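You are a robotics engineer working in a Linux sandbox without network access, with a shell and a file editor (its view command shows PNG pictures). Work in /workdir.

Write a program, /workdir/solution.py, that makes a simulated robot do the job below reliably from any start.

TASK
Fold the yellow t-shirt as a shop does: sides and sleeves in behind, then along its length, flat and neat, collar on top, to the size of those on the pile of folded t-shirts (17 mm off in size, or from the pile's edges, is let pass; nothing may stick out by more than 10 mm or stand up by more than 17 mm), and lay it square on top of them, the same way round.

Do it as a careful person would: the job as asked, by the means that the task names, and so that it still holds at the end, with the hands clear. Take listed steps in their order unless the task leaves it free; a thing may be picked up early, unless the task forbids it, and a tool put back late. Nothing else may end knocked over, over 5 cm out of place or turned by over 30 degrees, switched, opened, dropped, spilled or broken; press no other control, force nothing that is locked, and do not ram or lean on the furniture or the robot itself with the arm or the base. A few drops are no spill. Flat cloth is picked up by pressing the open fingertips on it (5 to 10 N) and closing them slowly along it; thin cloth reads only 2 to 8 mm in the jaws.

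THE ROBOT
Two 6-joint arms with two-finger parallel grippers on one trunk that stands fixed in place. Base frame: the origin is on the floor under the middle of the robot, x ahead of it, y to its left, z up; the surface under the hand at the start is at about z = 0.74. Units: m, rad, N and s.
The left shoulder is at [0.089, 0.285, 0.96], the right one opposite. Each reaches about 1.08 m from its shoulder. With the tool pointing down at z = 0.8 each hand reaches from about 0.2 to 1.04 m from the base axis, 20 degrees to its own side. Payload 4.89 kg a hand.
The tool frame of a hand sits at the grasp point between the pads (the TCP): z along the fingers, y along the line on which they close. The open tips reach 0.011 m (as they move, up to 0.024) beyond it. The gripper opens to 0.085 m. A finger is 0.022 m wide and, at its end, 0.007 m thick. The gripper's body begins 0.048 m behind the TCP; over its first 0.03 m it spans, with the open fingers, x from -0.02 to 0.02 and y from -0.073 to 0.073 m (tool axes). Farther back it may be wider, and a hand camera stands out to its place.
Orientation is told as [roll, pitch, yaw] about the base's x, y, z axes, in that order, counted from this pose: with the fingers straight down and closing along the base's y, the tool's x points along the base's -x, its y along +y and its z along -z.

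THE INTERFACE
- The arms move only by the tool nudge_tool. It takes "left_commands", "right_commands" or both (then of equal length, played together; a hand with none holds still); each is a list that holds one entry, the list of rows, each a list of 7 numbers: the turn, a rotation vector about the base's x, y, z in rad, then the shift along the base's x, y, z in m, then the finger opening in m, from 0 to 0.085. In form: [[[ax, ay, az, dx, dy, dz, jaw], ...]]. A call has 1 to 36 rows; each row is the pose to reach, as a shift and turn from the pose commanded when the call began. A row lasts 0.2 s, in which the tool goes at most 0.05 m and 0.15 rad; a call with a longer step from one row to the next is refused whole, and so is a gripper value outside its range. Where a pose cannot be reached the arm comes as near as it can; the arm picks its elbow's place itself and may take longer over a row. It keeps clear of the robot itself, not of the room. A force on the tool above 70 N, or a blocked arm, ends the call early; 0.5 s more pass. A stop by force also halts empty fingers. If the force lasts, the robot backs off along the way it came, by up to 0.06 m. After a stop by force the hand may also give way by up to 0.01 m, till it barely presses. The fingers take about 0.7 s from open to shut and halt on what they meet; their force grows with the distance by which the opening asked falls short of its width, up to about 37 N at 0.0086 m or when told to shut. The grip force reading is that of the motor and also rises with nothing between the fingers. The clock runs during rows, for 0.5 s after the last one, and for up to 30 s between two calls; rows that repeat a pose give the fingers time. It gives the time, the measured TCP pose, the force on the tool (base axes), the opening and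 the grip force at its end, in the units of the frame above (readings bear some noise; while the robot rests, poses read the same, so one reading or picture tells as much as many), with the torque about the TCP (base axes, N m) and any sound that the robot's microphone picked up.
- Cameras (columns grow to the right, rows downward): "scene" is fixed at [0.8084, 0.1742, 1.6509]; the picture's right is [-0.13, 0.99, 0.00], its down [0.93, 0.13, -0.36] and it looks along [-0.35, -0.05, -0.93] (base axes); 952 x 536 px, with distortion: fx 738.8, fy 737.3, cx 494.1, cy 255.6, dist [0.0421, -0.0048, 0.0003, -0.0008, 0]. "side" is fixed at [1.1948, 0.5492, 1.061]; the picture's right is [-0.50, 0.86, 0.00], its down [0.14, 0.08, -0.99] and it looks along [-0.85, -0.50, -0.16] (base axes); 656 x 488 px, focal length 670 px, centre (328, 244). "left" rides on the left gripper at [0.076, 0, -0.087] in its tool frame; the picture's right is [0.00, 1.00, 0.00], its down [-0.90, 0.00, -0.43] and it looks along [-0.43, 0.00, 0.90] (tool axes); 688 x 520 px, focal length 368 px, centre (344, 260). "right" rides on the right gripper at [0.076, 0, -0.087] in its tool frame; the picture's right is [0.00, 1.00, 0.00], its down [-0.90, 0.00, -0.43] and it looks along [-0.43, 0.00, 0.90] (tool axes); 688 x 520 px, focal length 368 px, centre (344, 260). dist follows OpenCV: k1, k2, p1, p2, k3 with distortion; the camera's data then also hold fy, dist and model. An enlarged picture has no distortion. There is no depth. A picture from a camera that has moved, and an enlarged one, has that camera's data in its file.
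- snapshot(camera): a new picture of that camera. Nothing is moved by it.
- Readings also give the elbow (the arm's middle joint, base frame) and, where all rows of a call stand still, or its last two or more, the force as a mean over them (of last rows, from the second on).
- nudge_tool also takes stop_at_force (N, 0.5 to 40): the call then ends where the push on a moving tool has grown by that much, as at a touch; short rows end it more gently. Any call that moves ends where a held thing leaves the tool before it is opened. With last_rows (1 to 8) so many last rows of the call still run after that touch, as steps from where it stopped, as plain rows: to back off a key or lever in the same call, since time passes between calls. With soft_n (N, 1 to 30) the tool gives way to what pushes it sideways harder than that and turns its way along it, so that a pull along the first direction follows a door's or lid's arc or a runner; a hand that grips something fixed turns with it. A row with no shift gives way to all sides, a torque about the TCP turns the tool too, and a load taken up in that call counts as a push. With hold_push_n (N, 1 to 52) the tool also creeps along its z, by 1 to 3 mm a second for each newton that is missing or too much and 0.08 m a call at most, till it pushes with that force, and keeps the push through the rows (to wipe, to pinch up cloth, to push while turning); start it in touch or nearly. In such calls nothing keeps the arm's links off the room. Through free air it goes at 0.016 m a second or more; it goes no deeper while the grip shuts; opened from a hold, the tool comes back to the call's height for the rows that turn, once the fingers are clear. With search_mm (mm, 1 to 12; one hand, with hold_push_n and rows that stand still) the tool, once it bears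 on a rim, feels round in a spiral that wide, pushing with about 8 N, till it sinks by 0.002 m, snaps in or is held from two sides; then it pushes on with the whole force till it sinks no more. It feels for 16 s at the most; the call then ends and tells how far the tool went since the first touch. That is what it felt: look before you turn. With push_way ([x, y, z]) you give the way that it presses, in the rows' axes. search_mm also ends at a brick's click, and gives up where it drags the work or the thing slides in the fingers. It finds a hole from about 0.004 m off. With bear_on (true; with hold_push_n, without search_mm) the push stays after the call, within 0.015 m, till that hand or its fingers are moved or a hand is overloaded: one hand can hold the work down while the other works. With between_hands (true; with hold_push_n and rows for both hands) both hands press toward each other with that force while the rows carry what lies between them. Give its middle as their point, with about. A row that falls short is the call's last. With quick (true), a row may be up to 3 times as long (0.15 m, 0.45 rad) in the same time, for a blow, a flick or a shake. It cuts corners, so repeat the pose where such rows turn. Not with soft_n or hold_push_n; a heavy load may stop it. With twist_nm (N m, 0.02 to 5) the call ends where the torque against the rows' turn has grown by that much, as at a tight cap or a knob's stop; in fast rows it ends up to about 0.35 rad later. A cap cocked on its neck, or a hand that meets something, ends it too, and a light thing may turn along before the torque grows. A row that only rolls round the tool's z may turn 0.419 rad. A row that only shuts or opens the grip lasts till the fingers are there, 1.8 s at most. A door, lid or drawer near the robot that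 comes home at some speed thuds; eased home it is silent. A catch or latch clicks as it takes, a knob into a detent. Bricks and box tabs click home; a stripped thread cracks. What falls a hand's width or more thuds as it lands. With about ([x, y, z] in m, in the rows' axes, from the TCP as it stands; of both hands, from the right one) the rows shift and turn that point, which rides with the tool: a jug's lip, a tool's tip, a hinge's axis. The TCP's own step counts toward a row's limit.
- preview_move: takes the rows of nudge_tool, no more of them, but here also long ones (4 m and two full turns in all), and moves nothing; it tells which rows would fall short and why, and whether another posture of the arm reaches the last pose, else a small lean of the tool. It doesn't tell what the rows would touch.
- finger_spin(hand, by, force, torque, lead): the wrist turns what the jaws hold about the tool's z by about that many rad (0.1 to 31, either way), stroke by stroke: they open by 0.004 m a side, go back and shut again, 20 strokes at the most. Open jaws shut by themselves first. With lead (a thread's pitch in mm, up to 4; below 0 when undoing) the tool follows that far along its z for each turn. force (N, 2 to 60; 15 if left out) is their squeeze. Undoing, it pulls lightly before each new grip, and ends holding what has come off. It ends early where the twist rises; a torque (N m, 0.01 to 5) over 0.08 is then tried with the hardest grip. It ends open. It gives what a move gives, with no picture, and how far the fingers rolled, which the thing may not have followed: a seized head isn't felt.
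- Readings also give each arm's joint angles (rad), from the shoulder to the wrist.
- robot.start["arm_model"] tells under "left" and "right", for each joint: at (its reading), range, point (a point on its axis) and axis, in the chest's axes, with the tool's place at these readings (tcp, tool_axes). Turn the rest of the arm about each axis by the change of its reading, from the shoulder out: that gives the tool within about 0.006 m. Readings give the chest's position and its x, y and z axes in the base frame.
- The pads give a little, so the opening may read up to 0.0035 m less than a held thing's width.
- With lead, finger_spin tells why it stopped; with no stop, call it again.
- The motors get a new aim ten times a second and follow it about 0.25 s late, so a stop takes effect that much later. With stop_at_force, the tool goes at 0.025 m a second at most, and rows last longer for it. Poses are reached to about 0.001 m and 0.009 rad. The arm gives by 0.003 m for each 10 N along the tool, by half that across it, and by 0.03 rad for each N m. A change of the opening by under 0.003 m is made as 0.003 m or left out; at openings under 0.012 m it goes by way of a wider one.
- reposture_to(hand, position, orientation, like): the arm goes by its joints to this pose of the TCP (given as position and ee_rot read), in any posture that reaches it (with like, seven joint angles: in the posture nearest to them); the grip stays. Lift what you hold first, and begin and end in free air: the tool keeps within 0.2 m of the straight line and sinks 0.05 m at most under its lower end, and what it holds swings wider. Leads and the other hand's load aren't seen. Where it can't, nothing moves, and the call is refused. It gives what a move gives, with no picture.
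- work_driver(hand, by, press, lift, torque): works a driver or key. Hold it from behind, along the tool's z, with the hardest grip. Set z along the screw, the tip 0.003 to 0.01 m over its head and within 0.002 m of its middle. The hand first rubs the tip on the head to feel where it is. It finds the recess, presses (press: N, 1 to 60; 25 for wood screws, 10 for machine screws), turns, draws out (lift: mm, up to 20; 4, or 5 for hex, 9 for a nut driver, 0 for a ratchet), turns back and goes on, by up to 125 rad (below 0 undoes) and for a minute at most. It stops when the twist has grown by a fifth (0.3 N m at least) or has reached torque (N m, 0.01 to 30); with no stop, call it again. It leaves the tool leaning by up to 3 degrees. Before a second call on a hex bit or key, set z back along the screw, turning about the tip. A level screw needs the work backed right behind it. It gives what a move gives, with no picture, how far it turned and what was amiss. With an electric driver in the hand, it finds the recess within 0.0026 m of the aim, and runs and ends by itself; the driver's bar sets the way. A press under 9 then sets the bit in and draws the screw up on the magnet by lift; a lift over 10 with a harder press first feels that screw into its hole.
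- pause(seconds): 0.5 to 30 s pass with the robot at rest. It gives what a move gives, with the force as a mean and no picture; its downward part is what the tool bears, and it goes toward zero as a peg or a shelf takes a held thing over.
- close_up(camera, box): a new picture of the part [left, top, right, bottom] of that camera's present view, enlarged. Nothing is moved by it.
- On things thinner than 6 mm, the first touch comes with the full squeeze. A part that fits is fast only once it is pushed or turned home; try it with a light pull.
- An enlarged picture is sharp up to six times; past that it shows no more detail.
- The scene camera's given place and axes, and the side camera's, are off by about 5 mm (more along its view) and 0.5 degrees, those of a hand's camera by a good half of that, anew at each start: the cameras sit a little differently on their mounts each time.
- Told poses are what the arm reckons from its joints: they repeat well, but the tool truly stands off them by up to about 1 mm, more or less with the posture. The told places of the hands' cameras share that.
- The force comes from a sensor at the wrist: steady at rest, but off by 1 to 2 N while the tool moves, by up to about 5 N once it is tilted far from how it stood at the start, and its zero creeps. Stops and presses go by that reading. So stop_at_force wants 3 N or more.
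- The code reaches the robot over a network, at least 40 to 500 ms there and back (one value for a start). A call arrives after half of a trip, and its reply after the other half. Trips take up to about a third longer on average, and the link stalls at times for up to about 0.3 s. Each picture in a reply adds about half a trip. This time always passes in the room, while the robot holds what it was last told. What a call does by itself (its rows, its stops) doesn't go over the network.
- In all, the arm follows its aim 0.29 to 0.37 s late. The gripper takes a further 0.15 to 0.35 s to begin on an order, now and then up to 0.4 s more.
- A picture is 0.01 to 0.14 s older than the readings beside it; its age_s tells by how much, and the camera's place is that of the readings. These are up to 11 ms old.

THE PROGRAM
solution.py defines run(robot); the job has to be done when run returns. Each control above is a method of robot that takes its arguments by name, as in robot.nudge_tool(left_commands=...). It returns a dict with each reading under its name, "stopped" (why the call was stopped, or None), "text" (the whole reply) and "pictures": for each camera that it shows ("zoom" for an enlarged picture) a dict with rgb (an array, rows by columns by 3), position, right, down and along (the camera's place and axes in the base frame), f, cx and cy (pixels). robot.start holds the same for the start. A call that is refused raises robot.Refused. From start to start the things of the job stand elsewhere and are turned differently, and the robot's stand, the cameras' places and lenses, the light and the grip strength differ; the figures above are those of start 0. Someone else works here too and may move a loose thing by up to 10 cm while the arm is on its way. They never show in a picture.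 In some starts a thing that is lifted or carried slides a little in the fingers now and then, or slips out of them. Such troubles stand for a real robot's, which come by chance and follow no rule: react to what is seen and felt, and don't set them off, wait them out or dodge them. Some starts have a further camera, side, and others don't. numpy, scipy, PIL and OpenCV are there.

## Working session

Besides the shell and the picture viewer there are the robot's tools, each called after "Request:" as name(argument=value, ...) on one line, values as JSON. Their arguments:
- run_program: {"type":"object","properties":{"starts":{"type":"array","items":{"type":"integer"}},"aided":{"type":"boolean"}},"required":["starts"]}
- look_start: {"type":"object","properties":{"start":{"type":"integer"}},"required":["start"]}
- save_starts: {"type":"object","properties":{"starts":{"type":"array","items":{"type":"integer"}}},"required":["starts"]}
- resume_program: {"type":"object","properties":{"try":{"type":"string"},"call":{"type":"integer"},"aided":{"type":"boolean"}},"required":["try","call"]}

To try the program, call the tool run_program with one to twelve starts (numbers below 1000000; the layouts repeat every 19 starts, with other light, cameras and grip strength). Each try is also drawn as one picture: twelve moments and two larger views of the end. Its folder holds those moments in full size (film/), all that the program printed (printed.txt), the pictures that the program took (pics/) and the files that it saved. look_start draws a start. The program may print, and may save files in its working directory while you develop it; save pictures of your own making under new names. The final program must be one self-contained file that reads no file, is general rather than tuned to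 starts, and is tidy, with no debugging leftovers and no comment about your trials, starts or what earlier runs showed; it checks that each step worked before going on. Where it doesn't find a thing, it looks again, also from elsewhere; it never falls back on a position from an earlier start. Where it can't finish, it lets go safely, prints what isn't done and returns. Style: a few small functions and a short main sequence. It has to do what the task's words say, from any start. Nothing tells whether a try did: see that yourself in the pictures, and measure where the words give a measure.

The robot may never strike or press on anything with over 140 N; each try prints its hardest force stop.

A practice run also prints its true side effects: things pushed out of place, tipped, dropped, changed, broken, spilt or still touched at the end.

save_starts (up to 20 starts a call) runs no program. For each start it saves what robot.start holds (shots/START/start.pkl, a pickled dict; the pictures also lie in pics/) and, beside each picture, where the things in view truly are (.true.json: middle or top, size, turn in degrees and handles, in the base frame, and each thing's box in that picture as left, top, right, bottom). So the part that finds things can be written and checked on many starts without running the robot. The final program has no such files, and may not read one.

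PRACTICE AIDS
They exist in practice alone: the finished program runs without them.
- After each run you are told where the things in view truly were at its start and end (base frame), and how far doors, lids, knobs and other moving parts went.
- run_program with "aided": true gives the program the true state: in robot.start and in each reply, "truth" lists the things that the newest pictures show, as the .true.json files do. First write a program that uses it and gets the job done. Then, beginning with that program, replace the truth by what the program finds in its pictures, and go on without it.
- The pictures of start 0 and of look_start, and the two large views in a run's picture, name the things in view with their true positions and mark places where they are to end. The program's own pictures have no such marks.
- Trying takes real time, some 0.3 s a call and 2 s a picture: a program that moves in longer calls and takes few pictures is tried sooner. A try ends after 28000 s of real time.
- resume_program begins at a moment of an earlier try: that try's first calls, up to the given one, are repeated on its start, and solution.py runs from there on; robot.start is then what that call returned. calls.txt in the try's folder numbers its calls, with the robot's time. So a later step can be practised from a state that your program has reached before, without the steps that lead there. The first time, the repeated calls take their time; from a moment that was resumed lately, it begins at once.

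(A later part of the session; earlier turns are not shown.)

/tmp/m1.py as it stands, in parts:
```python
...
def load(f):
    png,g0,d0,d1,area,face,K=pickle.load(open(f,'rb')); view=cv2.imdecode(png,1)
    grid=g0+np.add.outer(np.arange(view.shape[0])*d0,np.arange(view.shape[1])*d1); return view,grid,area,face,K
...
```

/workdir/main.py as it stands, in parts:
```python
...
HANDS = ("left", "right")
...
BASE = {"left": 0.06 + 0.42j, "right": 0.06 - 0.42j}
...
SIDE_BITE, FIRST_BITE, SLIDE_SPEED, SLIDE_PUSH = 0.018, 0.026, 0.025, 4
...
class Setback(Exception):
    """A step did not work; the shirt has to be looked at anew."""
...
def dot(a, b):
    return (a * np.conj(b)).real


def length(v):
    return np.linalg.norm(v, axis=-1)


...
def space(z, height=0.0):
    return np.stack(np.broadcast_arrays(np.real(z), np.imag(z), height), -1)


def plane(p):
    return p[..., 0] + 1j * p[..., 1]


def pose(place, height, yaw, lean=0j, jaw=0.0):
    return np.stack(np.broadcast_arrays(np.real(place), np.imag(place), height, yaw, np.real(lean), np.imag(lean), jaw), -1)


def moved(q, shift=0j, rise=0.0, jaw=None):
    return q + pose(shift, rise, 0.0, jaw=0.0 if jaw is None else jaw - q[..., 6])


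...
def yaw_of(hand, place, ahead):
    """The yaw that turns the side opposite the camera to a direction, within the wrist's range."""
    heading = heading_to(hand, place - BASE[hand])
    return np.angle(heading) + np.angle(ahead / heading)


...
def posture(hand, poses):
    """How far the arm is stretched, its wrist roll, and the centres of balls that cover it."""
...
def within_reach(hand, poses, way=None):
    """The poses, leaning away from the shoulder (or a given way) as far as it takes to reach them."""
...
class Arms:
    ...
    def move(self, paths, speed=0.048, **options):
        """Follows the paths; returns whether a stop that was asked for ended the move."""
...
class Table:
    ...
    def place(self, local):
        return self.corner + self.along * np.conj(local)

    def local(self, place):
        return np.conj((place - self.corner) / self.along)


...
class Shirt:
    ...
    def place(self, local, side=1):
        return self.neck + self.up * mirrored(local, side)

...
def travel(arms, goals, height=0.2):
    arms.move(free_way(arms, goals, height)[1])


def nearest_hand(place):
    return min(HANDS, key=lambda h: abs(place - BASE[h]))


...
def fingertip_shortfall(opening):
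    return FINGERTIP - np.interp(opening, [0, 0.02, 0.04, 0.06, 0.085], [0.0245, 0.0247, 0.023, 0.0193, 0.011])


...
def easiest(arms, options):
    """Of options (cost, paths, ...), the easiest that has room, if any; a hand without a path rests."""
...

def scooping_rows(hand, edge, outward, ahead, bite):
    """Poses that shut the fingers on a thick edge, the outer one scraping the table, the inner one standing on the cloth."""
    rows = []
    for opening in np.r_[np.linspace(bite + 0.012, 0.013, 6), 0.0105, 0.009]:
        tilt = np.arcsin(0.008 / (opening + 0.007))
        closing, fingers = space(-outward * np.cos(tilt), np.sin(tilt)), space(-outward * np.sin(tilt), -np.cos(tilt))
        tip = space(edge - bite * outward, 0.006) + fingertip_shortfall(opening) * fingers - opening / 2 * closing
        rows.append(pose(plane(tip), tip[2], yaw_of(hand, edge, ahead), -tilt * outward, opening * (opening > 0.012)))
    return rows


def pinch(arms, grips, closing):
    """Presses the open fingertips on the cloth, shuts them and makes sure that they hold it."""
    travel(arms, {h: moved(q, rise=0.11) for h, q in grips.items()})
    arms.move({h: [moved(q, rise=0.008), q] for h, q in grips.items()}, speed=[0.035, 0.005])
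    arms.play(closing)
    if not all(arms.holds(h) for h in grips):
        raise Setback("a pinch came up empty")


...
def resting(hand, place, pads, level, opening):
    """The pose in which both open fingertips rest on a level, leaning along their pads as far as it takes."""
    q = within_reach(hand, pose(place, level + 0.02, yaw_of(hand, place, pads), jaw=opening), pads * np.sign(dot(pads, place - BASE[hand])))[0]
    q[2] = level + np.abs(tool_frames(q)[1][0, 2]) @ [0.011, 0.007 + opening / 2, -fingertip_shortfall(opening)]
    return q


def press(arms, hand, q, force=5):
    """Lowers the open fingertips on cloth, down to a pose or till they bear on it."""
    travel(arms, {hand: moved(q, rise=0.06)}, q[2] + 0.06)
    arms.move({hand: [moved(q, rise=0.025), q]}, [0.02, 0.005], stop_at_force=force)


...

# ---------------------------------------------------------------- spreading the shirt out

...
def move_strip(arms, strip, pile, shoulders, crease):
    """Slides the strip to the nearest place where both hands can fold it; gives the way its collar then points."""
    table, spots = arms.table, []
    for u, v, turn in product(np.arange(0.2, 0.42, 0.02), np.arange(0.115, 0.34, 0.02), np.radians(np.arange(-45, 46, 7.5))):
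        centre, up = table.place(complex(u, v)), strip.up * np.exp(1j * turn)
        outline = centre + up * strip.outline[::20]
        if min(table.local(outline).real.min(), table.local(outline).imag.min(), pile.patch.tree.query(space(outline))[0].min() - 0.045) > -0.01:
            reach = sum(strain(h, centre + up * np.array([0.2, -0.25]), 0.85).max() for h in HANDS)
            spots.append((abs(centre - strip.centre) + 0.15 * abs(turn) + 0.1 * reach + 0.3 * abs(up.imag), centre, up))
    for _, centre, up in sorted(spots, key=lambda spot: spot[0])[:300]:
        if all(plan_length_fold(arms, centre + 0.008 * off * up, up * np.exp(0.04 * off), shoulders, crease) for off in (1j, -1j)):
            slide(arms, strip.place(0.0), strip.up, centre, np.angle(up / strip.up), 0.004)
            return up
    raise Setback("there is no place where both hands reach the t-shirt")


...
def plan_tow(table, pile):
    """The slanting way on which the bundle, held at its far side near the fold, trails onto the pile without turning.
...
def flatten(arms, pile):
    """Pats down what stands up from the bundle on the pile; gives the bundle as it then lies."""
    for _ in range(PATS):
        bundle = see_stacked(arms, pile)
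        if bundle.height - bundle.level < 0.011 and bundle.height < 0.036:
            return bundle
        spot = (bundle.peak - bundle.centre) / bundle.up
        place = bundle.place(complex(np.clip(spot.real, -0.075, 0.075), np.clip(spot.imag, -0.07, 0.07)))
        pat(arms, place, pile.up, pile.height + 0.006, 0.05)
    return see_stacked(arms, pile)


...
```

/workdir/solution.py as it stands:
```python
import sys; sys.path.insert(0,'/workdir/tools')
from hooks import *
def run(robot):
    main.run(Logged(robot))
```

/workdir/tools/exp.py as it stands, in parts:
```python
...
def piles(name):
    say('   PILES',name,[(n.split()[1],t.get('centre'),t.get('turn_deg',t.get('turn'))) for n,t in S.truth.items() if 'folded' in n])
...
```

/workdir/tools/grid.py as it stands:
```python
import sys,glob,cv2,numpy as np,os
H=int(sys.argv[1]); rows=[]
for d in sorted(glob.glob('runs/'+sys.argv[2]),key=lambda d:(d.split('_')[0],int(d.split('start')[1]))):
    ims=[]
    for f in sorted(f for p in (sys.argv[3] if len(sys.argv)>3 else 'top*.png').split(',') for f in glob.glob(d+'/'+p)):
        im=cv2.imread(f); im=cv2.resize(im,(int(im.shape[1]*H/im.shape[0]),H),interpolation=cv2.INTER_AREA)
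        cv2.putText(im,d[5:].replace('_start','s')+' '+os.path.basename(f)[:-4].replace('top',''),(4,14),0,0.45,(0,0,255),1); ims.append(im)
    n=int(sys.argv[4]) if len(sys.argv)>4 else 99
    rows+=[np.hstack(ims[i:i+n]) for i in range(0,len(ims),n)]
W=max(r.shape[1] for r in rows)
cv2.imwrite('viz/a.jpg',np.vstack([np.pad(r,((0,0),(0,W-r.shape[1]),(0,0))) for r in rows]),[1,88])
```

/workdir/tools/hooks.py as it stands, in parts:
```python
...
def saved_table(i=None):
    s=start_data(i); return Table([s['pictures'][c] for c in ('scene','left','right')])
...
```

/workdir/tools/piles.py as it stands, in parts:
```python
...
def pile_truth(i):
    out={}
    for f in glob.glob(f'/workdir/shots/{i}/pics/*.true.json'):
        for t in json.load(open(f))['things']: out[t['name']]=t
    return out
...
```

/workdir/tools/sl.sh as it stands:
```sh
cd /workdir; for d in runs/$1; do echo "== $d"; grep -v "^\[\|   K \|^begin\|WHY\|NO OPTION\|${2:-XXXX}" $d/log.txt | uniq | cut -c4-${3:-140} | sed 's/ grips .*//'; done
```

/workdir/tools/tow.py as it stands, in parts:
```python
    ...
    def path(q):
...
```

```bash
cd /workdir && python3 - <<'E'
s=open('main.py').read()
old=s[s.index("def scooping_rows("):s.index("def pinch(")]
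new='''def scooping_rows(hand, edge, outward, ahead, bite):
    """Poses that shut the fingers on a thick edge, the outer one scraping the table, the inner one standing on the cloth."""
    rows = []
    for opening in np.r_[np.linspace(bite + 0.012, 0.013, 6), 0.0105, 0.009]:
        tilt = np.arcsin(0.008 / (opening + 0.007))
        closing, fingers = space(-outward * np.cos(tilt), np.sin(tilt)), space(-outward * np.sin(tilt), -np.cos(tilt))
        tip = space(edge - bite * outward, 0.006) + fingertip_shortfall(opening) * fingers - opening / 2 * closing
        rows.append(pose(plane(tip), tip[2], yaw_of(hand, edge, ahead), -tilt * outward, opening * (opening > 0.012)))
    pads = ahead * np.sign(dot(ahead, edge - BASE[hand]))
    lean = length(within_reach(hand, rows, pads) - rows).max()
    return [q + pose(0j, 0.009 * np.sin(lean), 0.0, lean * pads) for q in rows]


'''
s=s.replace(old,new)
open('main.py','w').write(s)
E
cat > /tmp/feasT.py <<'E'
import sys,pickle,time; sys.path[:0]=['/workdir/tools','/workdir']
import hooks; from hooks import *
from mock2 import Mock
P=json.load(open('/workdir/tools/piles.json'))
print(list(P.items())[0] if isinstance(P,dict) else P[0])
E
cd /tmp/runs/999_start0; python3 /tmp/feasT.py; ls /workdir/runs/025_*/seen.pkl | wc -l; cat /workdir/tools/piles.py | head -20
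```

```text
('2', [0.839, 0.322, -120])
12
import sys,glob,json,pickle,re; sys.path[:0]=['/workdir/tools','/workdir']
from main import *
def pile_truth(i):
    out={}
    for f in glob.glob(f'/workdir/shots/{i}/pics/*.true.json'):
        for t in json.load(open(f))['things']: out[t['name']]=t
    return out
if __name__=='__main__':
  for i in range(19):
    s=pickle.load(open(f'shots/{i}/start.pkl','rb')); T=Table([s['pictures'][c] for c in ('scene','left','right')])
    t=pile_truth(i); b=t.get('folded blue t-shirt'); y=t['yellow t-shirt']
    lb={h:np.round(T.local(BASE[h]),2) for h in HANDS}
    if not b: print(i,'no pile',lb,list(t)); continue
    c=complex(*b['centre'][:2]); up=1j*np.exp(1j*np.radians(b['yaw'])); up*=np.sign(dot(up,T.back))
    h=min(HANDS,key=lambda h:abs(c-BASE[h]))
    print(i,lb,'pile',np.round(T.local(c),3),'turn %.0f'%np.degrees(np.angle(up/T.back)),h,'centre %.2f collar %.2f fold %.2f'%tuple(abs(c+k*up-BASE[h]) for k in (0,.115,-.115)),'angle to arm %.0f'%np.degrees(np.angle(up/(c-BASE[h]))),'other %.2f'%abs(c-BASE[OTHER[h]]),'heap',np.round(T.local(complex(*y['centre'][:2])),2))
```

```bash
cd /workdir && cat > /tmp/feasT.py <<'E'
import sys,pickle,time; sys.path[:0]=['/workdir/tools','/workdir']
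import hooks; from hooks import *
from mock2 import Mock
from piles import pile_truth
PJ=json.load(open('/workdir/tools/piles.json'))
for i in range(19):
    T=saved_table(i); b=pile_truth(i).get('folded blue t-shirt')
    x,y,yaw=PJ[str(i)] if str(i) in PJ else (*b['centre'][:2],b['yaw'])
    c=complex(x,y); up=1j*np.exp(1j*np.radians(yaw)); up*=np.sign(dot(up,T.back))
    pile=SimpleNamespace(centre=c,up=up,place=lambda z:c+up*z); w=plan_tow(T,pile); h=nearest_hand(c)
    edge=pile.place(w.start+w.spot+.09*w.side); out=up*w.side
    r=scooping_rows(h,edge,out,1j*out,.022); end=pile.place(w.spot+.082*w.side)
    e=within_reach(h,pose(end,.058,r[0][3],-.1*up*w.pull))[0]
    print(i,h,'pile',np.round(T.local(c),2),'start',np.round(T.local(pile.place(w.start)),2),'dist %.2f'%abs(edge-BASE[h]),'lean pads %.2f'%abs(dot(plane(r[0][4:6]),up)),'span %.3f'%posture(h,r)[0].max(),'end dist %.2f lean %.2f'%(abs(end-BASE[h]),length(e[4:6])), 'collar dist %.2f'%abs(pile.place(.075+.07*w.side)-BASE[h]))
E
cd /tmp/runs/999_start0; python3 /tmp/feasT.py
```

```text
0 left pile (0.66+0.27j) start (0.39+0.45j) dist 0.90 lean pads 0.22 span 0.797 end dist 0.88 lean 0.10 collar dist 0.99
1 left pile (0.71+0.19j) start (0.48+0.41j) dist 0.92 lean pads 0.26 span 0.797 end dist 0.88 lean 0.10 collar dist 0.99
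2 left pile (0.64+0.16j) start (0.44+0.41j) dist 0.85 lean pads 0.00 span 0.770 end dist 0.76 lean 0.10 collar dist 0.88
3 left pile (0.72+0.22j) start (0.43+0.36j) dist 0.89 lean pads 0.31 span 0.797 end dist 0.94 lean 0.16 collar dist 1.02
4 left pile (0.62+0.23j) start (0.4+0.47j) dist 0.94 lean pads 0.25 span 0.797 end dist 0.85 lean 0.10 collar dist 0.97
5 right pile (0.69+0.18j) start (0.38+0.24j) dist 0.66 lean pads 0.00 span 0.664 end dist 0.97 lean 0.26 collar dist 0.89
6 right pile (0.72+0.24j) start (0.49+0.46j) dist 0.75 lean pads 0.00 span 0.767 end dist 1.02 lean 0.47 collar dist 0.99
7 right pile (0.68+0.29j) start (0.47+0.46j) dist 0.71 lean pads 0.00 span 0.724 end dist 0.94 lean 0.14 collar dist 0.95
8 right pile (0.68+0.27j) start (0.39+0.4j) dist 0.74 lean pads 0.00 span 0.762 end dist 1.01 lean 0.44 collar dist 0.98
9 right pile (0.7+0.2j) start (0.5+0.45j) dist 0.76 lean pads 0.00 span 0.766 end dist 0.93 lean 0.14 collar dist 0.96
10 left pile (0.63+0.28j) start (0.41+0.46j) dist 0.91 lean pads 0.11 span 0.797 end dist 0.87 lean 0.10 collar dist 0.98
11 left pile (0.64+0.18j) start (0.35+0.3j) dist 0.86 lean pads 0.14 span 0.797 end dist 0.90 lean 0.09 collar dist 0.98
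12 left pile (0.68+0.19j) start (0.49+0.45j) dist 0.99 lean pads 0.42 span 0.797 end dist 0.87 lean 0.10 collar dist 1.00
13 left pile (0.66+0.21j) start (0.35+0.31j) dist 0.87 lean pads 0.26 span 0.797 end dist 0.94 lean 0.16 collar dist 1.01
14 left pile (0.64+0.29j) start (0.35+0.42j) dist 0.78 lean pads 0.00 span 0.752 end dist 0.83 lean 0.10 collar dist 0.91
15 left pile (0.67+0.18j) start (0.37+0.29j) dist 0.78 lean pads 0.00 span 0.761 end dist 0.86 lean 0.10 collar dist 0.93
16 left pile (0.65+0.17j) start (0.45+0.42j) dist 0.96 lean pads 0.30 span 0.797 end dist 0.85 lean 0.10 collar dist 0.98Traceback (most recent call last):
  File "/tmp/feasT.py", line 8, in <module>
    x,y,yaw=PJ[str(i)] if str(i) in PJ else (*b['centre'][:2],b['yaw'])
                                              ~^^^^^^^^^^
TypeError: 'NoneType' object is not subscriptable
```

```bash
cd /workdir; python3 tools/mock3.py 3 12 2>&1 | grep -v "PINCH\|NO OPTION\|SHIRT\|MARKS\|PLAN\|onpile\|PILE" | uniq | cut -c1-130
```

```text
===== 3 clock 226.2 cpu 36
  1    BOX strip 0.420 x 0.168 extent [-0.21  -0.093  0.094] top 0.813 local (0.299+0.257j)
  1    SLIDE (0.3+0.26j) (0.28+0.26j) -0.39
  1    SLIDE (0.28+0.26j) (0.28+0.26j) 0.0
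  1    BOX bundle 0.232 x 0.171 extent [-0.116 -0.09   0.09 ] top 0.813 local (0.166+0.162j)
  1    SLIDE (0.18+0.17j) (0.43+0.35j) 2.05
  1    BOX lined 0.231 x 0.170 extent [-0.116 -0.09   0.09 ] top 0.813 local (0.428+0.355j)
  1    RESULT off (3.9+1.9j) turn -0.1 misfit 14 peak 69 at (79+29j) level 24
===== 12 clock 166.2 cpu 11
  1    BOX strip 0.420 x 0.165 extent [-0.21  -0.092  0.092] top 0.813 local (0.302+0.247j)
  1    BOX bundle 0.219 x 0.169 extent [-0.11  -0.089  0.089] top 0.813 local (0.179+0.202j)
  1    SLIDE (0.19+0.21j) (0.49+0.43j) 2.24
  1    BOX lined 0.218 x 0.168 extent [-0.11  -0.089  0.089] top 0.813 local (0.483+0.443j)
  1    RESULT off (3.4+6.2j) turn 0.1 misfit 8 peak 69 at (81+38j) level 24
  1    NOROOM travel<press<pat ({'left': {'span': 0.887, 'roll': 0.85, 'wall': 0.377, 'table': -0.146}, 'right': {'span': 0.472, '
  1    PRINT Setback: no room for a move
```

```bash
cd /workdir && python3 - <<'E'
s=open('main.py').read()
old=s[s.index("def press("):s.index("# ---------------------------------------------------------------- spreading the shirt out")]
new='''def press(arms, place, along, level, opening, force, shift=0j, turn=0.0):
    """Lowers the open fingertips on cloth, in a row about along a direction, down to a level or till they bear on it.

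    Gives the hand, and the path on which it has room to make a given shift and turn from there.
    """
    options = []
    for hand, twist in product(HANDS, np.arange(8) * np.pi / 4):
        steps = np.linspace(0, 1, 3 + int(abs(turn) / 0.3))
        path = [resting(hand, place + t * shift, 1j * along * np.exp(1j * (twist + t * turn)), level, opening) for t in steps]
        if np.abs(np.diff(np.array(path)[:, 3])).max() < 1:
            options.append((abs(np.sin(twist)) + 3 * length(np.array(path)[:, 4:6]).max(), {hand: path}))
    best = easiest(arms, options)
    if not best:
        raise Setback("the t-shirt is out of reach")
    (hand, path), = best[1].items()
    travel(arms, {hand: moved(path[0], rise=0.06)}, path[0][2] + 0.06)
    arms.move({hand: [moved(path[0], rise=0.025), path[0]]}, [0.02, 0.005], stop_at_force=force)
    return hand, [moved(q, rise=arms.aim[hand][2] - path[0][2]) for q in path[1:]]


def pat(arms, place, along, level):
    """Presses cloth flat with the open fingertips."""
    hand, _ = press(arms, place, along, level, 0.05, 5)
    arms.move({hand: [moved(arms.aim[hand], rise=0.07)]}, 0.02)


def slide(arms, place, along, goal, turn, level):
    """Slides flat cloth under the open fingertips to a goal and turns it."""
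    hand, path = press(arms, place, along, level - 0.004, 0.08, 3, goal - place, turn)
    arms.move({hand: path}, SLIDE_SPEED, hold_push_n=SLIDE_PUSH)
    arms.move({hand: [moved(arms.aim[hand], rise=0.08)]}, 0.02)


'''
s=s.replace(old,new)
s=s.replace("pat(arms, place, pile.up, pile.height + 0.006, 0.05)","pat(arms, place, pile.up, pile.height + 0.006)")
s=s.replace("for off in (1j, -1j)):\n            slide","for off in (0, 1j, -1j)):\n            slide")
open('main.py','w').write(s)
E
(python3 tools/mock3.py 3 > /tmp/m1.txt 2>&1 &) ; python3 tools/mock3.py 12 6 > /tmp/m2.txt 2>&1; sleep 1; cat /tmp/m1.txt /tmp/m2.txt | grep -v "PINCH\|NO OPTION\|SHIRT\|MARKS\|PLAN\|onpile\|PILE" | uniq | cut -c1-130
```

```text
===== 3 clock 226.2 cpu 31
  1    BOX strip 0.420 x 0.168 extent [-0.21  -0.093  0.094] top 0.813 local (0.299+0.257j)
  1    SLIDE (0.3+0.26j) (0.28+0.26j) -0.39
  1    SLIDE (0.28+0.26j) (0.28+0.26j) 0.0
  1    BOX bundle 0.232 x 0.171 extent [-0.116 -0.09   0.09 ] top 0.813 local (0.166+0.162j)
  1    SLIDE (0.18+0.17j) (0.43+0.35j) 2.05
  1    BOX lined 0.231 x 0.170 extent [-0.116 -0.09   0.09 ] top 0.813 local (0.428+0.355j)
  1    RESULT off (3.9+1.9j) turn -0.1 misfit 14 peak 69 at (79+29j) level 24
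===== 12 clock 201.8 cpu 28
  1    BOX strip 0.420 x 0.165 extent [-0.21  -0.092  0.092] top 0.813 local (0.302+0.247j)
  1    BOX bundle 0.219 x 0.169 extent [-0.11  -0.089  0.089] top 0.813 local (0.179+0.202j)
  1    SLIDE (0.19+0.21j) (0.49+0.43j) 2.24
  1    BOX lined 0.218 x 0.168 extent [-0.11  -0.089  0.089] top 0.813 local (0.483+0.443j)
  1    RESULT off (3.4+6.2j) turn 0.1 misfit 8 peak 69 at (81+38j) level 24
===== 6 clock 228.9 cpu 21
  1    BOX strip 0.420 x 0.171 extent [-0.211 -0.095  0.096] top 0.813 local (0.315+0.281j)
  1    BOX bundle 0.225 x 0.174 extent [-0.113 -0.092  0.092] top 0.813 local (0.176+0.293j)
  1    SLIDE (0.19+0.29j) (0.5+0.45j) 1.63
  1    BOX lined 0.224 x 0.175 extent [-0.113 -0.092  0.092] top 0.813 local (0.497+0.462j)
  1    RESULT off (0.8-2.5j) turn 0.1 misfit 6 peak 69 at (75+54j) level 27
```

Request:
run_program(starts=[12,3,15,1,6,8], aided=true)

```text
start 12: the program ran to its end; ended at 490 s after 213 calls; force stops 0; side effects: none; picture: runs/040_start12/film.png
truly, at the start (base frame, m): yellow t-shirt middle [0.781, 0.021, 0.766], its own corners (two of the hem, then the upper outer ends) [[0.784, 0.002, 0.741], [0.815, 0.061, 0.741], [0.835, 0.099, 0.745], [0.753, -0.074, 0.741]], the middle of its top edge [0.878, 0.081, 0.741], 24% lying open
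truly, at the end (base frame, m): yellow t-shirt middle [0.924, 0.276, 0.793], its own corners (two of the hem, then the upper outer ends) [[0.937, 0.248, 0.792], [0.931, 0.224, 0.79], [0.949, 0.253, 0.794], [0.963, 0.29, 0.791]], the middle of its top edge [1.02, 0.19, 0.783], 31% lying open

start 3: the program ran to its end; ended at 401 s after 169 calls; force stops 0; side effects: none; picture: runs/040_start3/film.png
truly, at the start (base frame, m): yellow t-shirt middle [0.713, 0.102, 0.766], its own corners (two of the hem, then the upper outer ends) [[0.718, 0.084, 0.741], [0.744, 0.146, 0.741], [0.759, 0.185, 0.745], [0.694, 0.005, 0.741]], the middle of its top edge [0.804, 0.171, 0.741], 24% lying open
truly, at the end (base frame, m): yellow t-shirt middle [0.707, -0.061, 0.749], its own corners (two of the hem, then the upper outer ends) [[0.514, -0.125, 0.75], [0.505, -0.083, 0.759], [0.817, -0.07, 0.745], [0.742, -0.064, 0.774]], the middle of its top edge [0.881, -0.01, 0.742], 48% lying open

start 15: the program ran to its end; ended at 279 s after 121 calls; force stops 0; side effects: none; picture: runs/040_start15/film.png
truly, at the start (base frame, m): yellow t-shirt middle [0.617, 0.132, 0.766], its own corners (two of the hem, then the upper outer ends) [[0.622, 0.114, 0.741], [0.649, 0.176, 0.741], [0.665, 0.214, 0.745], [0.597, 0.035, 0.741]], the middle of its top edge [0.71, 0.2, 0.741], 24% lying open; folded blue t-shirt middle [0.882, 0.325, 0.771], turned -151.0 degrees; folded green t-shirt middle [0.889, 0.318, 0.75], turned -153.0 degrees
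truly, at the end (base frame, m): yellow t-shirt middle [0.664, -0.024, 0.749], its own corners (two of the hem, then the upper outer ends) [[0.504, -0.123, 0.754], [0.469, -0.069, 0.75], [0.756, -0.057, 0.753], [0.733, 0.022, 0.771]], the middle of its top edge [0.83, 0.019, 0.742], 48% lying open

start 1: the program ran to its end; ended at 486 s after 201 calls; force stops 0; side effects: none; picture: runs/040_start1/film.png
truly, at the start (base frame, m): yellow t-shirt middle [0.739, 0.079, 0.766], its own corners (two of the hem, then the upper outer ends) [[0.742, 0.06, 0.741], [0.776, 0.118, 0.741], [0.797, 0.155, 0.745], [0.707, -0.015, 0.741]], the middle of its top edge [0.839, 0.135, 0.741], 24% lying open; folded blue t-shirt middle [0.946, 0.327, 0.771], turned -128.0 degrees
truly, at the end (base frame, m): yellow t-shirt middle [0.713, -0.003, 0.744], its own corners (two of the hem, then the upper outer ends) [[0.599, -0.244, 0.75], [0.444, 0.036, 0.744], [0.696, 0.261, 0.75], [0.847, -0.155, 0.754]], the middle of its top edge [0.843, 0.067, 0.765], 91% lying open

start 6: the program ran to its end; ended at 300 s after 137 calls; force stops 0; side effects: none; picture: runs/040_start6/film.png
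truly, at the start (base frame, m): yellow t-shirt middle [0.577, -0.101, 0.766], its own corners (two of the hem, then the upper outer ends) [[0.577, -0.12, 0.741], [0.62, -0.069, 0.741], [0.646, -0.036, 0.745], [0.531, -0.189, 0.741]], the middle of its top edge [0.685, -0.062, 0.741], 24% lying open
truly, at the end (base frame, m): yellow t-shirt middle [0.937, -0.172, 0.794], its own corners (two of the hem, then the upper outer ends) [[0.909, -0.235, 0.797], [0.892, -0.242, 0.791], [0.925, -0.165, 0.787], [0.965, -0.212, 0.79]], the middle of its top edge [0.946, -0.288, 0.783], 29% lying open

start 8: the program ran to its end; ended at 294 s after 111 calls; force stops 0; side effects: none; picture: runs/040_start8/film.png
truly, at the start (base frame, m): yellow t-shirt middle [0.655, -0.515, 0.766], its own corners (two of the hem, then the upper outer ends) [[0.657, -0.534, 0.741], [0.695, -0.479, 0.741], [0.719, -0.444, 0.745], [0.616, -0.606, 0.741]], the middle of its top edge [0.76, -0.467, 0.741], 24% lying open
truly, at the end (base frame, m): yellow t-shirt middle [0.588, -0.509, 0.75], its own corners (two of the hem, then the upper outer ends) [[0.392, -0.632, 0.742], [0.376, -0.474, 0.757], [0.681, -0.542, 0.745], [0.709, -0.465, 0.775]], the middle of its top edge [0.779, -0.529, 0.742], 50% lying open
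```

```bash
cd /workdir; bash tools/sl.sh '040_*' 'PINCH\|MARKS' 125
```

```text
== runs/040_start1
PILE (0.946+0.331j) local (0.717+0.188j) yaw -127.1 size 0.217 0.176 h 0.036
SHIRT area 0.035 up False score 100 uneven 18.94 collar 0.53 at (0.4+0.22j) dir 82
PLAN cost 0.02 end (0.42+0.33j) forward 35
SHIRT area 0.099 up True score 212 uneven 10.58 collar 0.79 at (0.31+0.27j) dir 172
PLAN cost 0.52 end (0.42+0.29j) forward 15
SHIRT area 0.133 up False score 214 uneven 1.52 collar 0.64 at (0.3+0.26j) dir 14
PLAN cost 7.12 end (0.1+0.27j) forward -180
SHIRT area 0.134 up True score 204 uneven 1.79 collar 0.46 at (0.24+0.27j) dir 175
PLAN cost 0.49 end (0.42+0.29j) forward 20
SHIRT area 0.134 up False score 221 uneven 1.71 collar 0.53 at (0.3+0.25j) dir 19
PLAN cost 7.09 end (0.1+0.27j) forward -180
SHIRT area 0.139 up True score 312 uneven 0.70 collar 0.83 at (0.23+0.26j) dir -179
PLAN cost 0.47 end (0.42+0.29j) forward 20
SHIRT area 0.131 up False score 207 uneven 2.53 collar 0.46 at (0.3+0.25j) dir 19
PLAN cost 7.10 end (0.1+0.27j) forward -180
SHIRT area 0.132 up True score 190 uneven 1.80 collar 0.46 at (0.23+0.28j) dir 173
PLAN cost 0.49 end (0.42+0.29j) forward 20
SHIRT area 0.134 up False score 228 uneven 2.33 collar 0.43 at (0.3+0.24j) dir 21
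PLAN cost 7.08 end (0.1+0.27j) forward -180
SHIRT area 0.135 up True score 194 uneven 1.96 collar 0.46 at (0.23+0.27j) dir 177
PLAN cost 0.48 end (0.42+0.29j) forward 20
SHIRT area 0.135 up False score 242 uneven 2.28 collar 0.41 at (0.3+0.25j) dir 21
PLAN cost 7.09 end (0.1+0.27j) forward -180
SHIRT area 0.142 up True score 297 uneven 0.95 collar 0.84 at (0.22+0.27j) dir 179
PLAN cost 0.48 end (0.42+0.29j) forward 20
SHIRT area 0.134 up False score 210 uneven 2.52 collar 0.43 at (0.31+0.25j) dir 22
PLAN cost 7.11 end (0.1+0.27j) forward -180
SHIRT area 0.140 up True score 301 uneven 0.69 collar 0.85 at (0.22+0.28j) dir 179
PLAN cost 0.47 end (0.42+0.29j) forward 20
SHIRT area 0.134 up False score 211 uneven 2.86 collar 0.46 at (0.3+0.25j) dir 17
PLAN cost 7.11 end (0.1+0.27j) forward -180
SHIRT area 0.138 up True score 230 uneven 1.16 collar 0.80 at (0.23+0.29j) dir 177
PLAN cost 0.49 end (0.42+0.29j) forward 20
PRINT Not done: the t-shirt does not come to lie flat
== runs/040_start12
PILE (0.95+0.267j) local (0.679+0.185j) yaw -116.6 size 0.217 0.175 h 0.034
SHIRT area 0.035 up False score 102 uneven 18.94 collar 0.55 at (0.39+0.24j) dir 79
PLAN cost 0.02 end (0.38+0.33j) forward 35
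SHIRT area 0.098 up True score 196 uneven 10.44 collar 0.68 at (0.26+0.27j) dir 170
PLAN cost 0.69 end (0.42+0.29j) forward 20
SHIRT area 0.138 up False score 242 uneven 1.71 collar 0.49 at (0.29+0.24j) dir 20
PLAN cost 9.02 end (0.1+0.29j) forward 160
SHIRT area 0.140 up True score 324 uneven 0.97 collar 0.93 at (0.22+0.25j) dir 158
PLAN cost 0.81 end (0.42+0.29j) forward 20
SHIRT area 0.139 up False score 286 uneven 0.67 collar 0.92 at (0.3+0.24j) dir 17
SHIRT area 0.105 up False score 203 uneven 3.75 collar 0.76 at (0.28+0.28j) dir 16
SHIRT area 0.072 up False score 116 uneven 8.57 collar 0.76 at (0.3+0.24j) dir 19
BOX strip 0.428 x 0.176 extent [-0.22  -0.094  0.094] top 0.786 local (0.297+0.239j)
SLIDE (0.3+0.24j) (0.3+0.22j) -0.26
SLIDE (0.29+0.23j) (0.3+0.24j) -0.26
PRINT Setback: stopped in row 3 (right hand): the held thing left the tool; the commanded pose is now the measured one
SLIDE (0.29+0.24j) (0.3+0.22j) -0.13
SLIDE (0.3+0.22j) (0.3+0.24j) -0.13
BOX bundle 0.250 x 0.185 extent [-0.126 -0.093  0.094] top 0.776 local (0.123+0.153j)
PILE (0.95+0.267j) local (0.679+0.185j) yaw -116.6 size 0.217 0.176 h 0.034
SLIDE (0.14+0.16j) (0.49+0.43j) 2.3
SLIDE (0.47+0.42j) (0.49+0.43j) 0.04
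BOX lined 0.248 x 0.187 extent [-0.125 -0.096  0.095] top 0.776 local (0.486+0.446j)
PRINT Setback: the grip holds only half of the t-shirt
BOX lined 0.246 x 0.185 extent [-0.126 -0.094  0.095] top 0.774 local (0.485+0.445j)
PRINT Setback: the grip holds only half of the t-shirt
BOX lined 0.244 x 0.184 extent [-0.124 -0.093  0.094] top 0.774 local (0.485+0.444j)
BOX onpile 0.239 x 0.191 extent [-0.126 -0.101  0.099] top 0.817 local (0.669+0.174j)
RESULT off (-13.7-5.9j) turn -17.2 misfit 47 peak 69 at (16-87j) level 32
BOX onpile 0.240 x 0.192 extent [-0.126 -0.101  0.1  ] top 0.815 local (0.668+0.173j)
RESULT off (-14.6-6.6j) turn -17.0 misfit 49 peak 68 at (-12-2j) level 30
BOX onpile 0.240 x 0.192 extent [-0.126 -0.101  0.099] top 0.815 local (0.668+0.173j)
RESULT off (-14.5-6.7j) turn -17.0 misfit 49 peak 68 at (18-88j) level 30
BOX onpile 0.239 x 0.192 extent [-0.125 -0.1    0.099] top 0.814 local (0.667+0.173j)
RESULT off (-14.6-7j) turn -17.0 misfit 49 peak 64 at (-9-2j) level 32
BOX onpile 0.240 x 0.191 extent [-0.126 -0.101  0.099] top 0.814 local (0.667+0.174j)
RESULT off (-14.5-6.9j) turn -17.1 misfit 49 peak 64 at (15-88j) level 28
== runs/040_start15
PILE (0.883+0.326j) local (0.673+0.18j) yaw -150.4 size 0.220 0.177 h 0.032
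SHIRT area 0.035 up False score 99 uneven 18.94 collar 0.56 at (0.35+0.12j) dir 78
PLAN cost 0.04 end (0.4+0.29j) forward 25
SHIRT area 0.104 up True score 217 uneven 9.41 collar 0.87 at (0.29+0.24j) dir 158
PLAN cost 0.52 end (0.42+0.29j) forward 15
SHIRT area 0.135 up False score 232 uneven 1.29 collar 0.61 at (0.3+0.25j) dir 12
PLAN cost 5.38 end (0.12+0.27j) forward -180
SHIRT area 0.142 up True score 347 uneven 0.71 collar 0.93 at (0.25+0.28j) dir 178
PLAN cost 0.35 end (0.42+0.29j) forward 15
SHIRT area 0.141 up False score 314 uneven 0.63 collar 0.81 at (0.3+0.26j) dir 18
SHIRT area 0.103 up False score 189 uneven 4.21 collar 0.51 at (0.28+0.31j) dir 18
SHIRT area 0.076 up False score 106 uneven 7.63 collar 0.52 at (0.29+0.27j) dir 15
BOX strip 0.430 x 0.185 extent [-0.23  -0.099  0.098] top 0.792 local (0.295+0.277j)
SLIDE (0.29+0.28j) (0.28+0.26j) -0.39
SLIDE (0.28+0.27j) (0.28+0.28j) -0.39
SLIDE (0.27+0.28j) (0.28+0.28j) -0.39
SLIDE (0.27+0.29j) (0.28+0.26j) -0.26
SLIDE (0.27+0.27j) (0.28+0.26j) -0.39
PRINT Setback: the collar end does not fold over
== runs/040_start3
PILE (0.971+0.314j) local (0.718+0.218j) yaw -144.8 size 0.217 0.177 h 0.030
SHIRT area 0.034 up False score 99 uneven 18.94 collar 0.55 at (0.39+0.18j) dir 77
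PLAN cost 0.00 end (0.42+0.33j) forward 36
SHIRT area 0.100 up True score 216 uneven 9.63 collar 0.80 at (0.31+0.26j) dir 170
PLAN cost 0.60 end (0.42+0.29j) forward 16
SHIRT area 0.136 up False score 257 uneven 1.23 collar 0.63 at (0.3+0.25j) dir 16
PLAN cost 7.77 end (0.1+0.27j) forward -174
SHIRT area 0.139 up True score 318 uneven 0.83 collar 0.93 at (0.21+0.27j) dir -175
PLAN cost 0.53 end (0.42+0.29j) forward 16
SHIRT area 0.136 up False score 234 uneven 1.61 collar 0.63 at (0.29+0.26j) dir 14
PLAN cost 7.78 end (0.1+0.27j) forward -174
SHIRT area 0.139 up True score 260 uneven 1.34 collar 0.60 at (0.22+0.28j) dir -173
PLAN cost 0.52 end (0.42+0.29j) forward 16
SHIRT area 0.136 up False score 231 uneven 1.41 collar 0.58 at (0.3+0.26j) dir 12
PLAN cost 7.78 end (0.1+0.27j) forward -174
SHIRT area 0.139 up True score 234 uneven 1.84 collar 0.47 at (0.22+0.28j) dir -173
PLAN cost 0.52 end (0.42+0.29j) forward 16
SHIRT area 0.139 up False score 241 uneven 1.26 collar 0.62 at (0.3+0.26j) dir 13
SHIRT area 0.105 up False score 159 uneven 3.83 collar 0.63 at (0.28+0.3j) dir 12
SHIRT area 0.072 up False score 108 uneven 8.17 collar 0.77 at (0.29+0.26j) dir 15
BOX strip 0.431 x 0.173 extent [-0.219 -0.091  0.09 ] top 0.801 local (0.298+0.258j)
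SLIDE (0.3+0.26j) (0.28+0.26j) -0.52
SLIDE (0.27+0.27j) (0.28+0.26j) -0.39
SLIDE (0.27+0.27j) (0.28+0.28j) -0.39
SLIDE (0.27+0.28j) (0.26+0.27j) -0.39
PRINT Setback: the collar end does not fold over
== runs/040_start6
PILE (0.956-0.187j) local (0.726+0.237j) yaw -171.1 size 0.219 0.178 h 0.034
SHIRT area 0.036 up False score 99 uneven 18.94 collar 0.56 at (0.35+0.15j) dir 49
PLAN cost 0.24 end (0.24+0.27j) forward 165
SHIRT area 0.110 up False score 245 uneven 8.30 collar 0.77 at (0.35+0.24j) dir 29
PLAN cost 0.29 end (0.18+0.29j) forward 165
SHIRT area 0.143 up True score 314 uneven 0.76 collar 0.94 at (0.3+0.26j) dir 166
PLAN cost 1.93 end (0.44+0.27j) forward -5
SHIRT area 0.142 up False score 281 uneven 0.53 collar 0.90 at (0.31+0.27j) dir -4
SHIRT area 0.106 up False score 196 uneven 4.16 collar 0.88 at (0.31+0.32j) dir -5
SHIRT area 0.075 up False score 120 uneven 8.50 collar 0.86 at (0.31+0.28j) dir -6
BOX strip 0.436 x 0.180 extent [-0.226 -0.099  0.104] top 0.786 local (0.308+0.284j)
BOX bundle 0.238 x 0.182 extent [-0.121 -0.103  0.092] top 0.780 local (0.117+0.301j)
PILE (0.955-0.187j) local (0.725+0.237j) yaw -170.9 size 0.219 0.177 h 0.036
SLIDE (0.13+0.3j) (0.5+0.45j) 1.68
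BOX lined 0.237 x 0.182 extent [-0.121 -0.102  0.093] top 0.780 local (0.492+0.468j)
BOX onpile 0.229 x 0.208 extent [-0.12  -0.108  0.106] top 0.822 local (0.707+0.243j)
RESULT off (3.1-18.5j) turn -13.4 misfit 58 peak 60 at (37-94j) level 34
BOX onpile 0.228 x 0.206 extent [-0.119 -0.107  0.106] top 0.820 local (0.708+0.244j)
RESULT off (3.4-17.7j) turn -13.0 misfit 55 peak 69 at (87+17j) level 33
BOX onpile 0.229 x 0.205 extent [-0.118 -0.107  0.106] top 0.819 local (0.708+0.244j)
RESULT off (3.7-18.4j) turn -12.8 misfit 55 peak 69 at (88+13j) level 32
BOX onpile 0.229 x 0.206 extent [-0.118 -0.107  0.106] top 0.819 local (0.708+0.244j)
RESULT off (4-18j) turn -12.5 misfit 54 peak 69 at (88+15j) level 33
BOX onpile 0.230 x 0.205 extent [-0.118 -0.107  0.106] top 0.819 local (0.708+0.244j)
RESULT off (4.3-18.4j) turn -12.7 misfit 55 peak 68 at (87+17j) level 32
== runs/040_start8
PILE (0.977-0.525j) local (0.691+0.275j) yaw 166.5 size 0.220 0.180 h 0.032
SHIRT area 0.035 up False score 97 uneven 18.94 collar 0.55 at (0.37+0.26j) dir 45
PLAN cost 5.33 end (0.48+0.23j) forward -5
SHIRT area 0.101 up True score 222 uneven 10.09 collar 0.81 at (0.36+0.25j) dir 128
PLAN cost 4.77 end (0.42+0.27j) forward 5
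SHIRT area 0.140 up False score 256 uneven 1.67 collar 0.50 at (0.3+0.26j) dir 7
SLIDE (0.3+0.26j) (0.26+0.28j) 2.62
SHIRT area 0.086 up False score 140 uneven 11.08 collar 0.46 at (0.26+0.28j) dir -71
SLIDE (0.26+0.28j) (0.22+0.22j) -0.52
SHIRT area 0.099 up False score 155 uneven 7.26 collar 0.71 at (0.22+0.23j) dir -56
PLAN cost 5.14 end (0.06+0.27j) forward -180
SHIRT area 0.114 up True score 120 uneven 5.52 collar 0.32 at (0.21+0.27j) dir 30
PLAN cost 0.83 end (0.46+0.27j) forward -5
SHIRT area 0.101 up True score 225 uneven 10.03 collar 0.87 at (0.33+0.28j) dir -141
PLAN cost 4.03 end (0.42+0.27j) forward 5
SHIRT area 0.146 up False score 303 uneven 1.16 collar 0.93 at (0.3+0.26j) dir 5
SHIRT area 0.111 up False score 224 uneven 3.54 collar 0.87 at (0.29+0.3j) dir 5
SHIRT area 0.075 up False score 104 uneven 8.45 collar 0.76 at (0.28+0.26j) dir 7
PRINT Setback: the sides do not lie folded in
```

```bash
cd /workdir && python3 tools/grid.py 300 '040_start1' 'top*shirt.png' 6 && cp viz/a.jpg viz/b.jpg && python3 tools/grid.py 330 '040_start[6]' 'top*strip.png,top*bundle.png,top*lined.png,top*vlanded.png,top*onpile.png,top*relief.png,top*vend.png' 5
```

```text
(no output)
```

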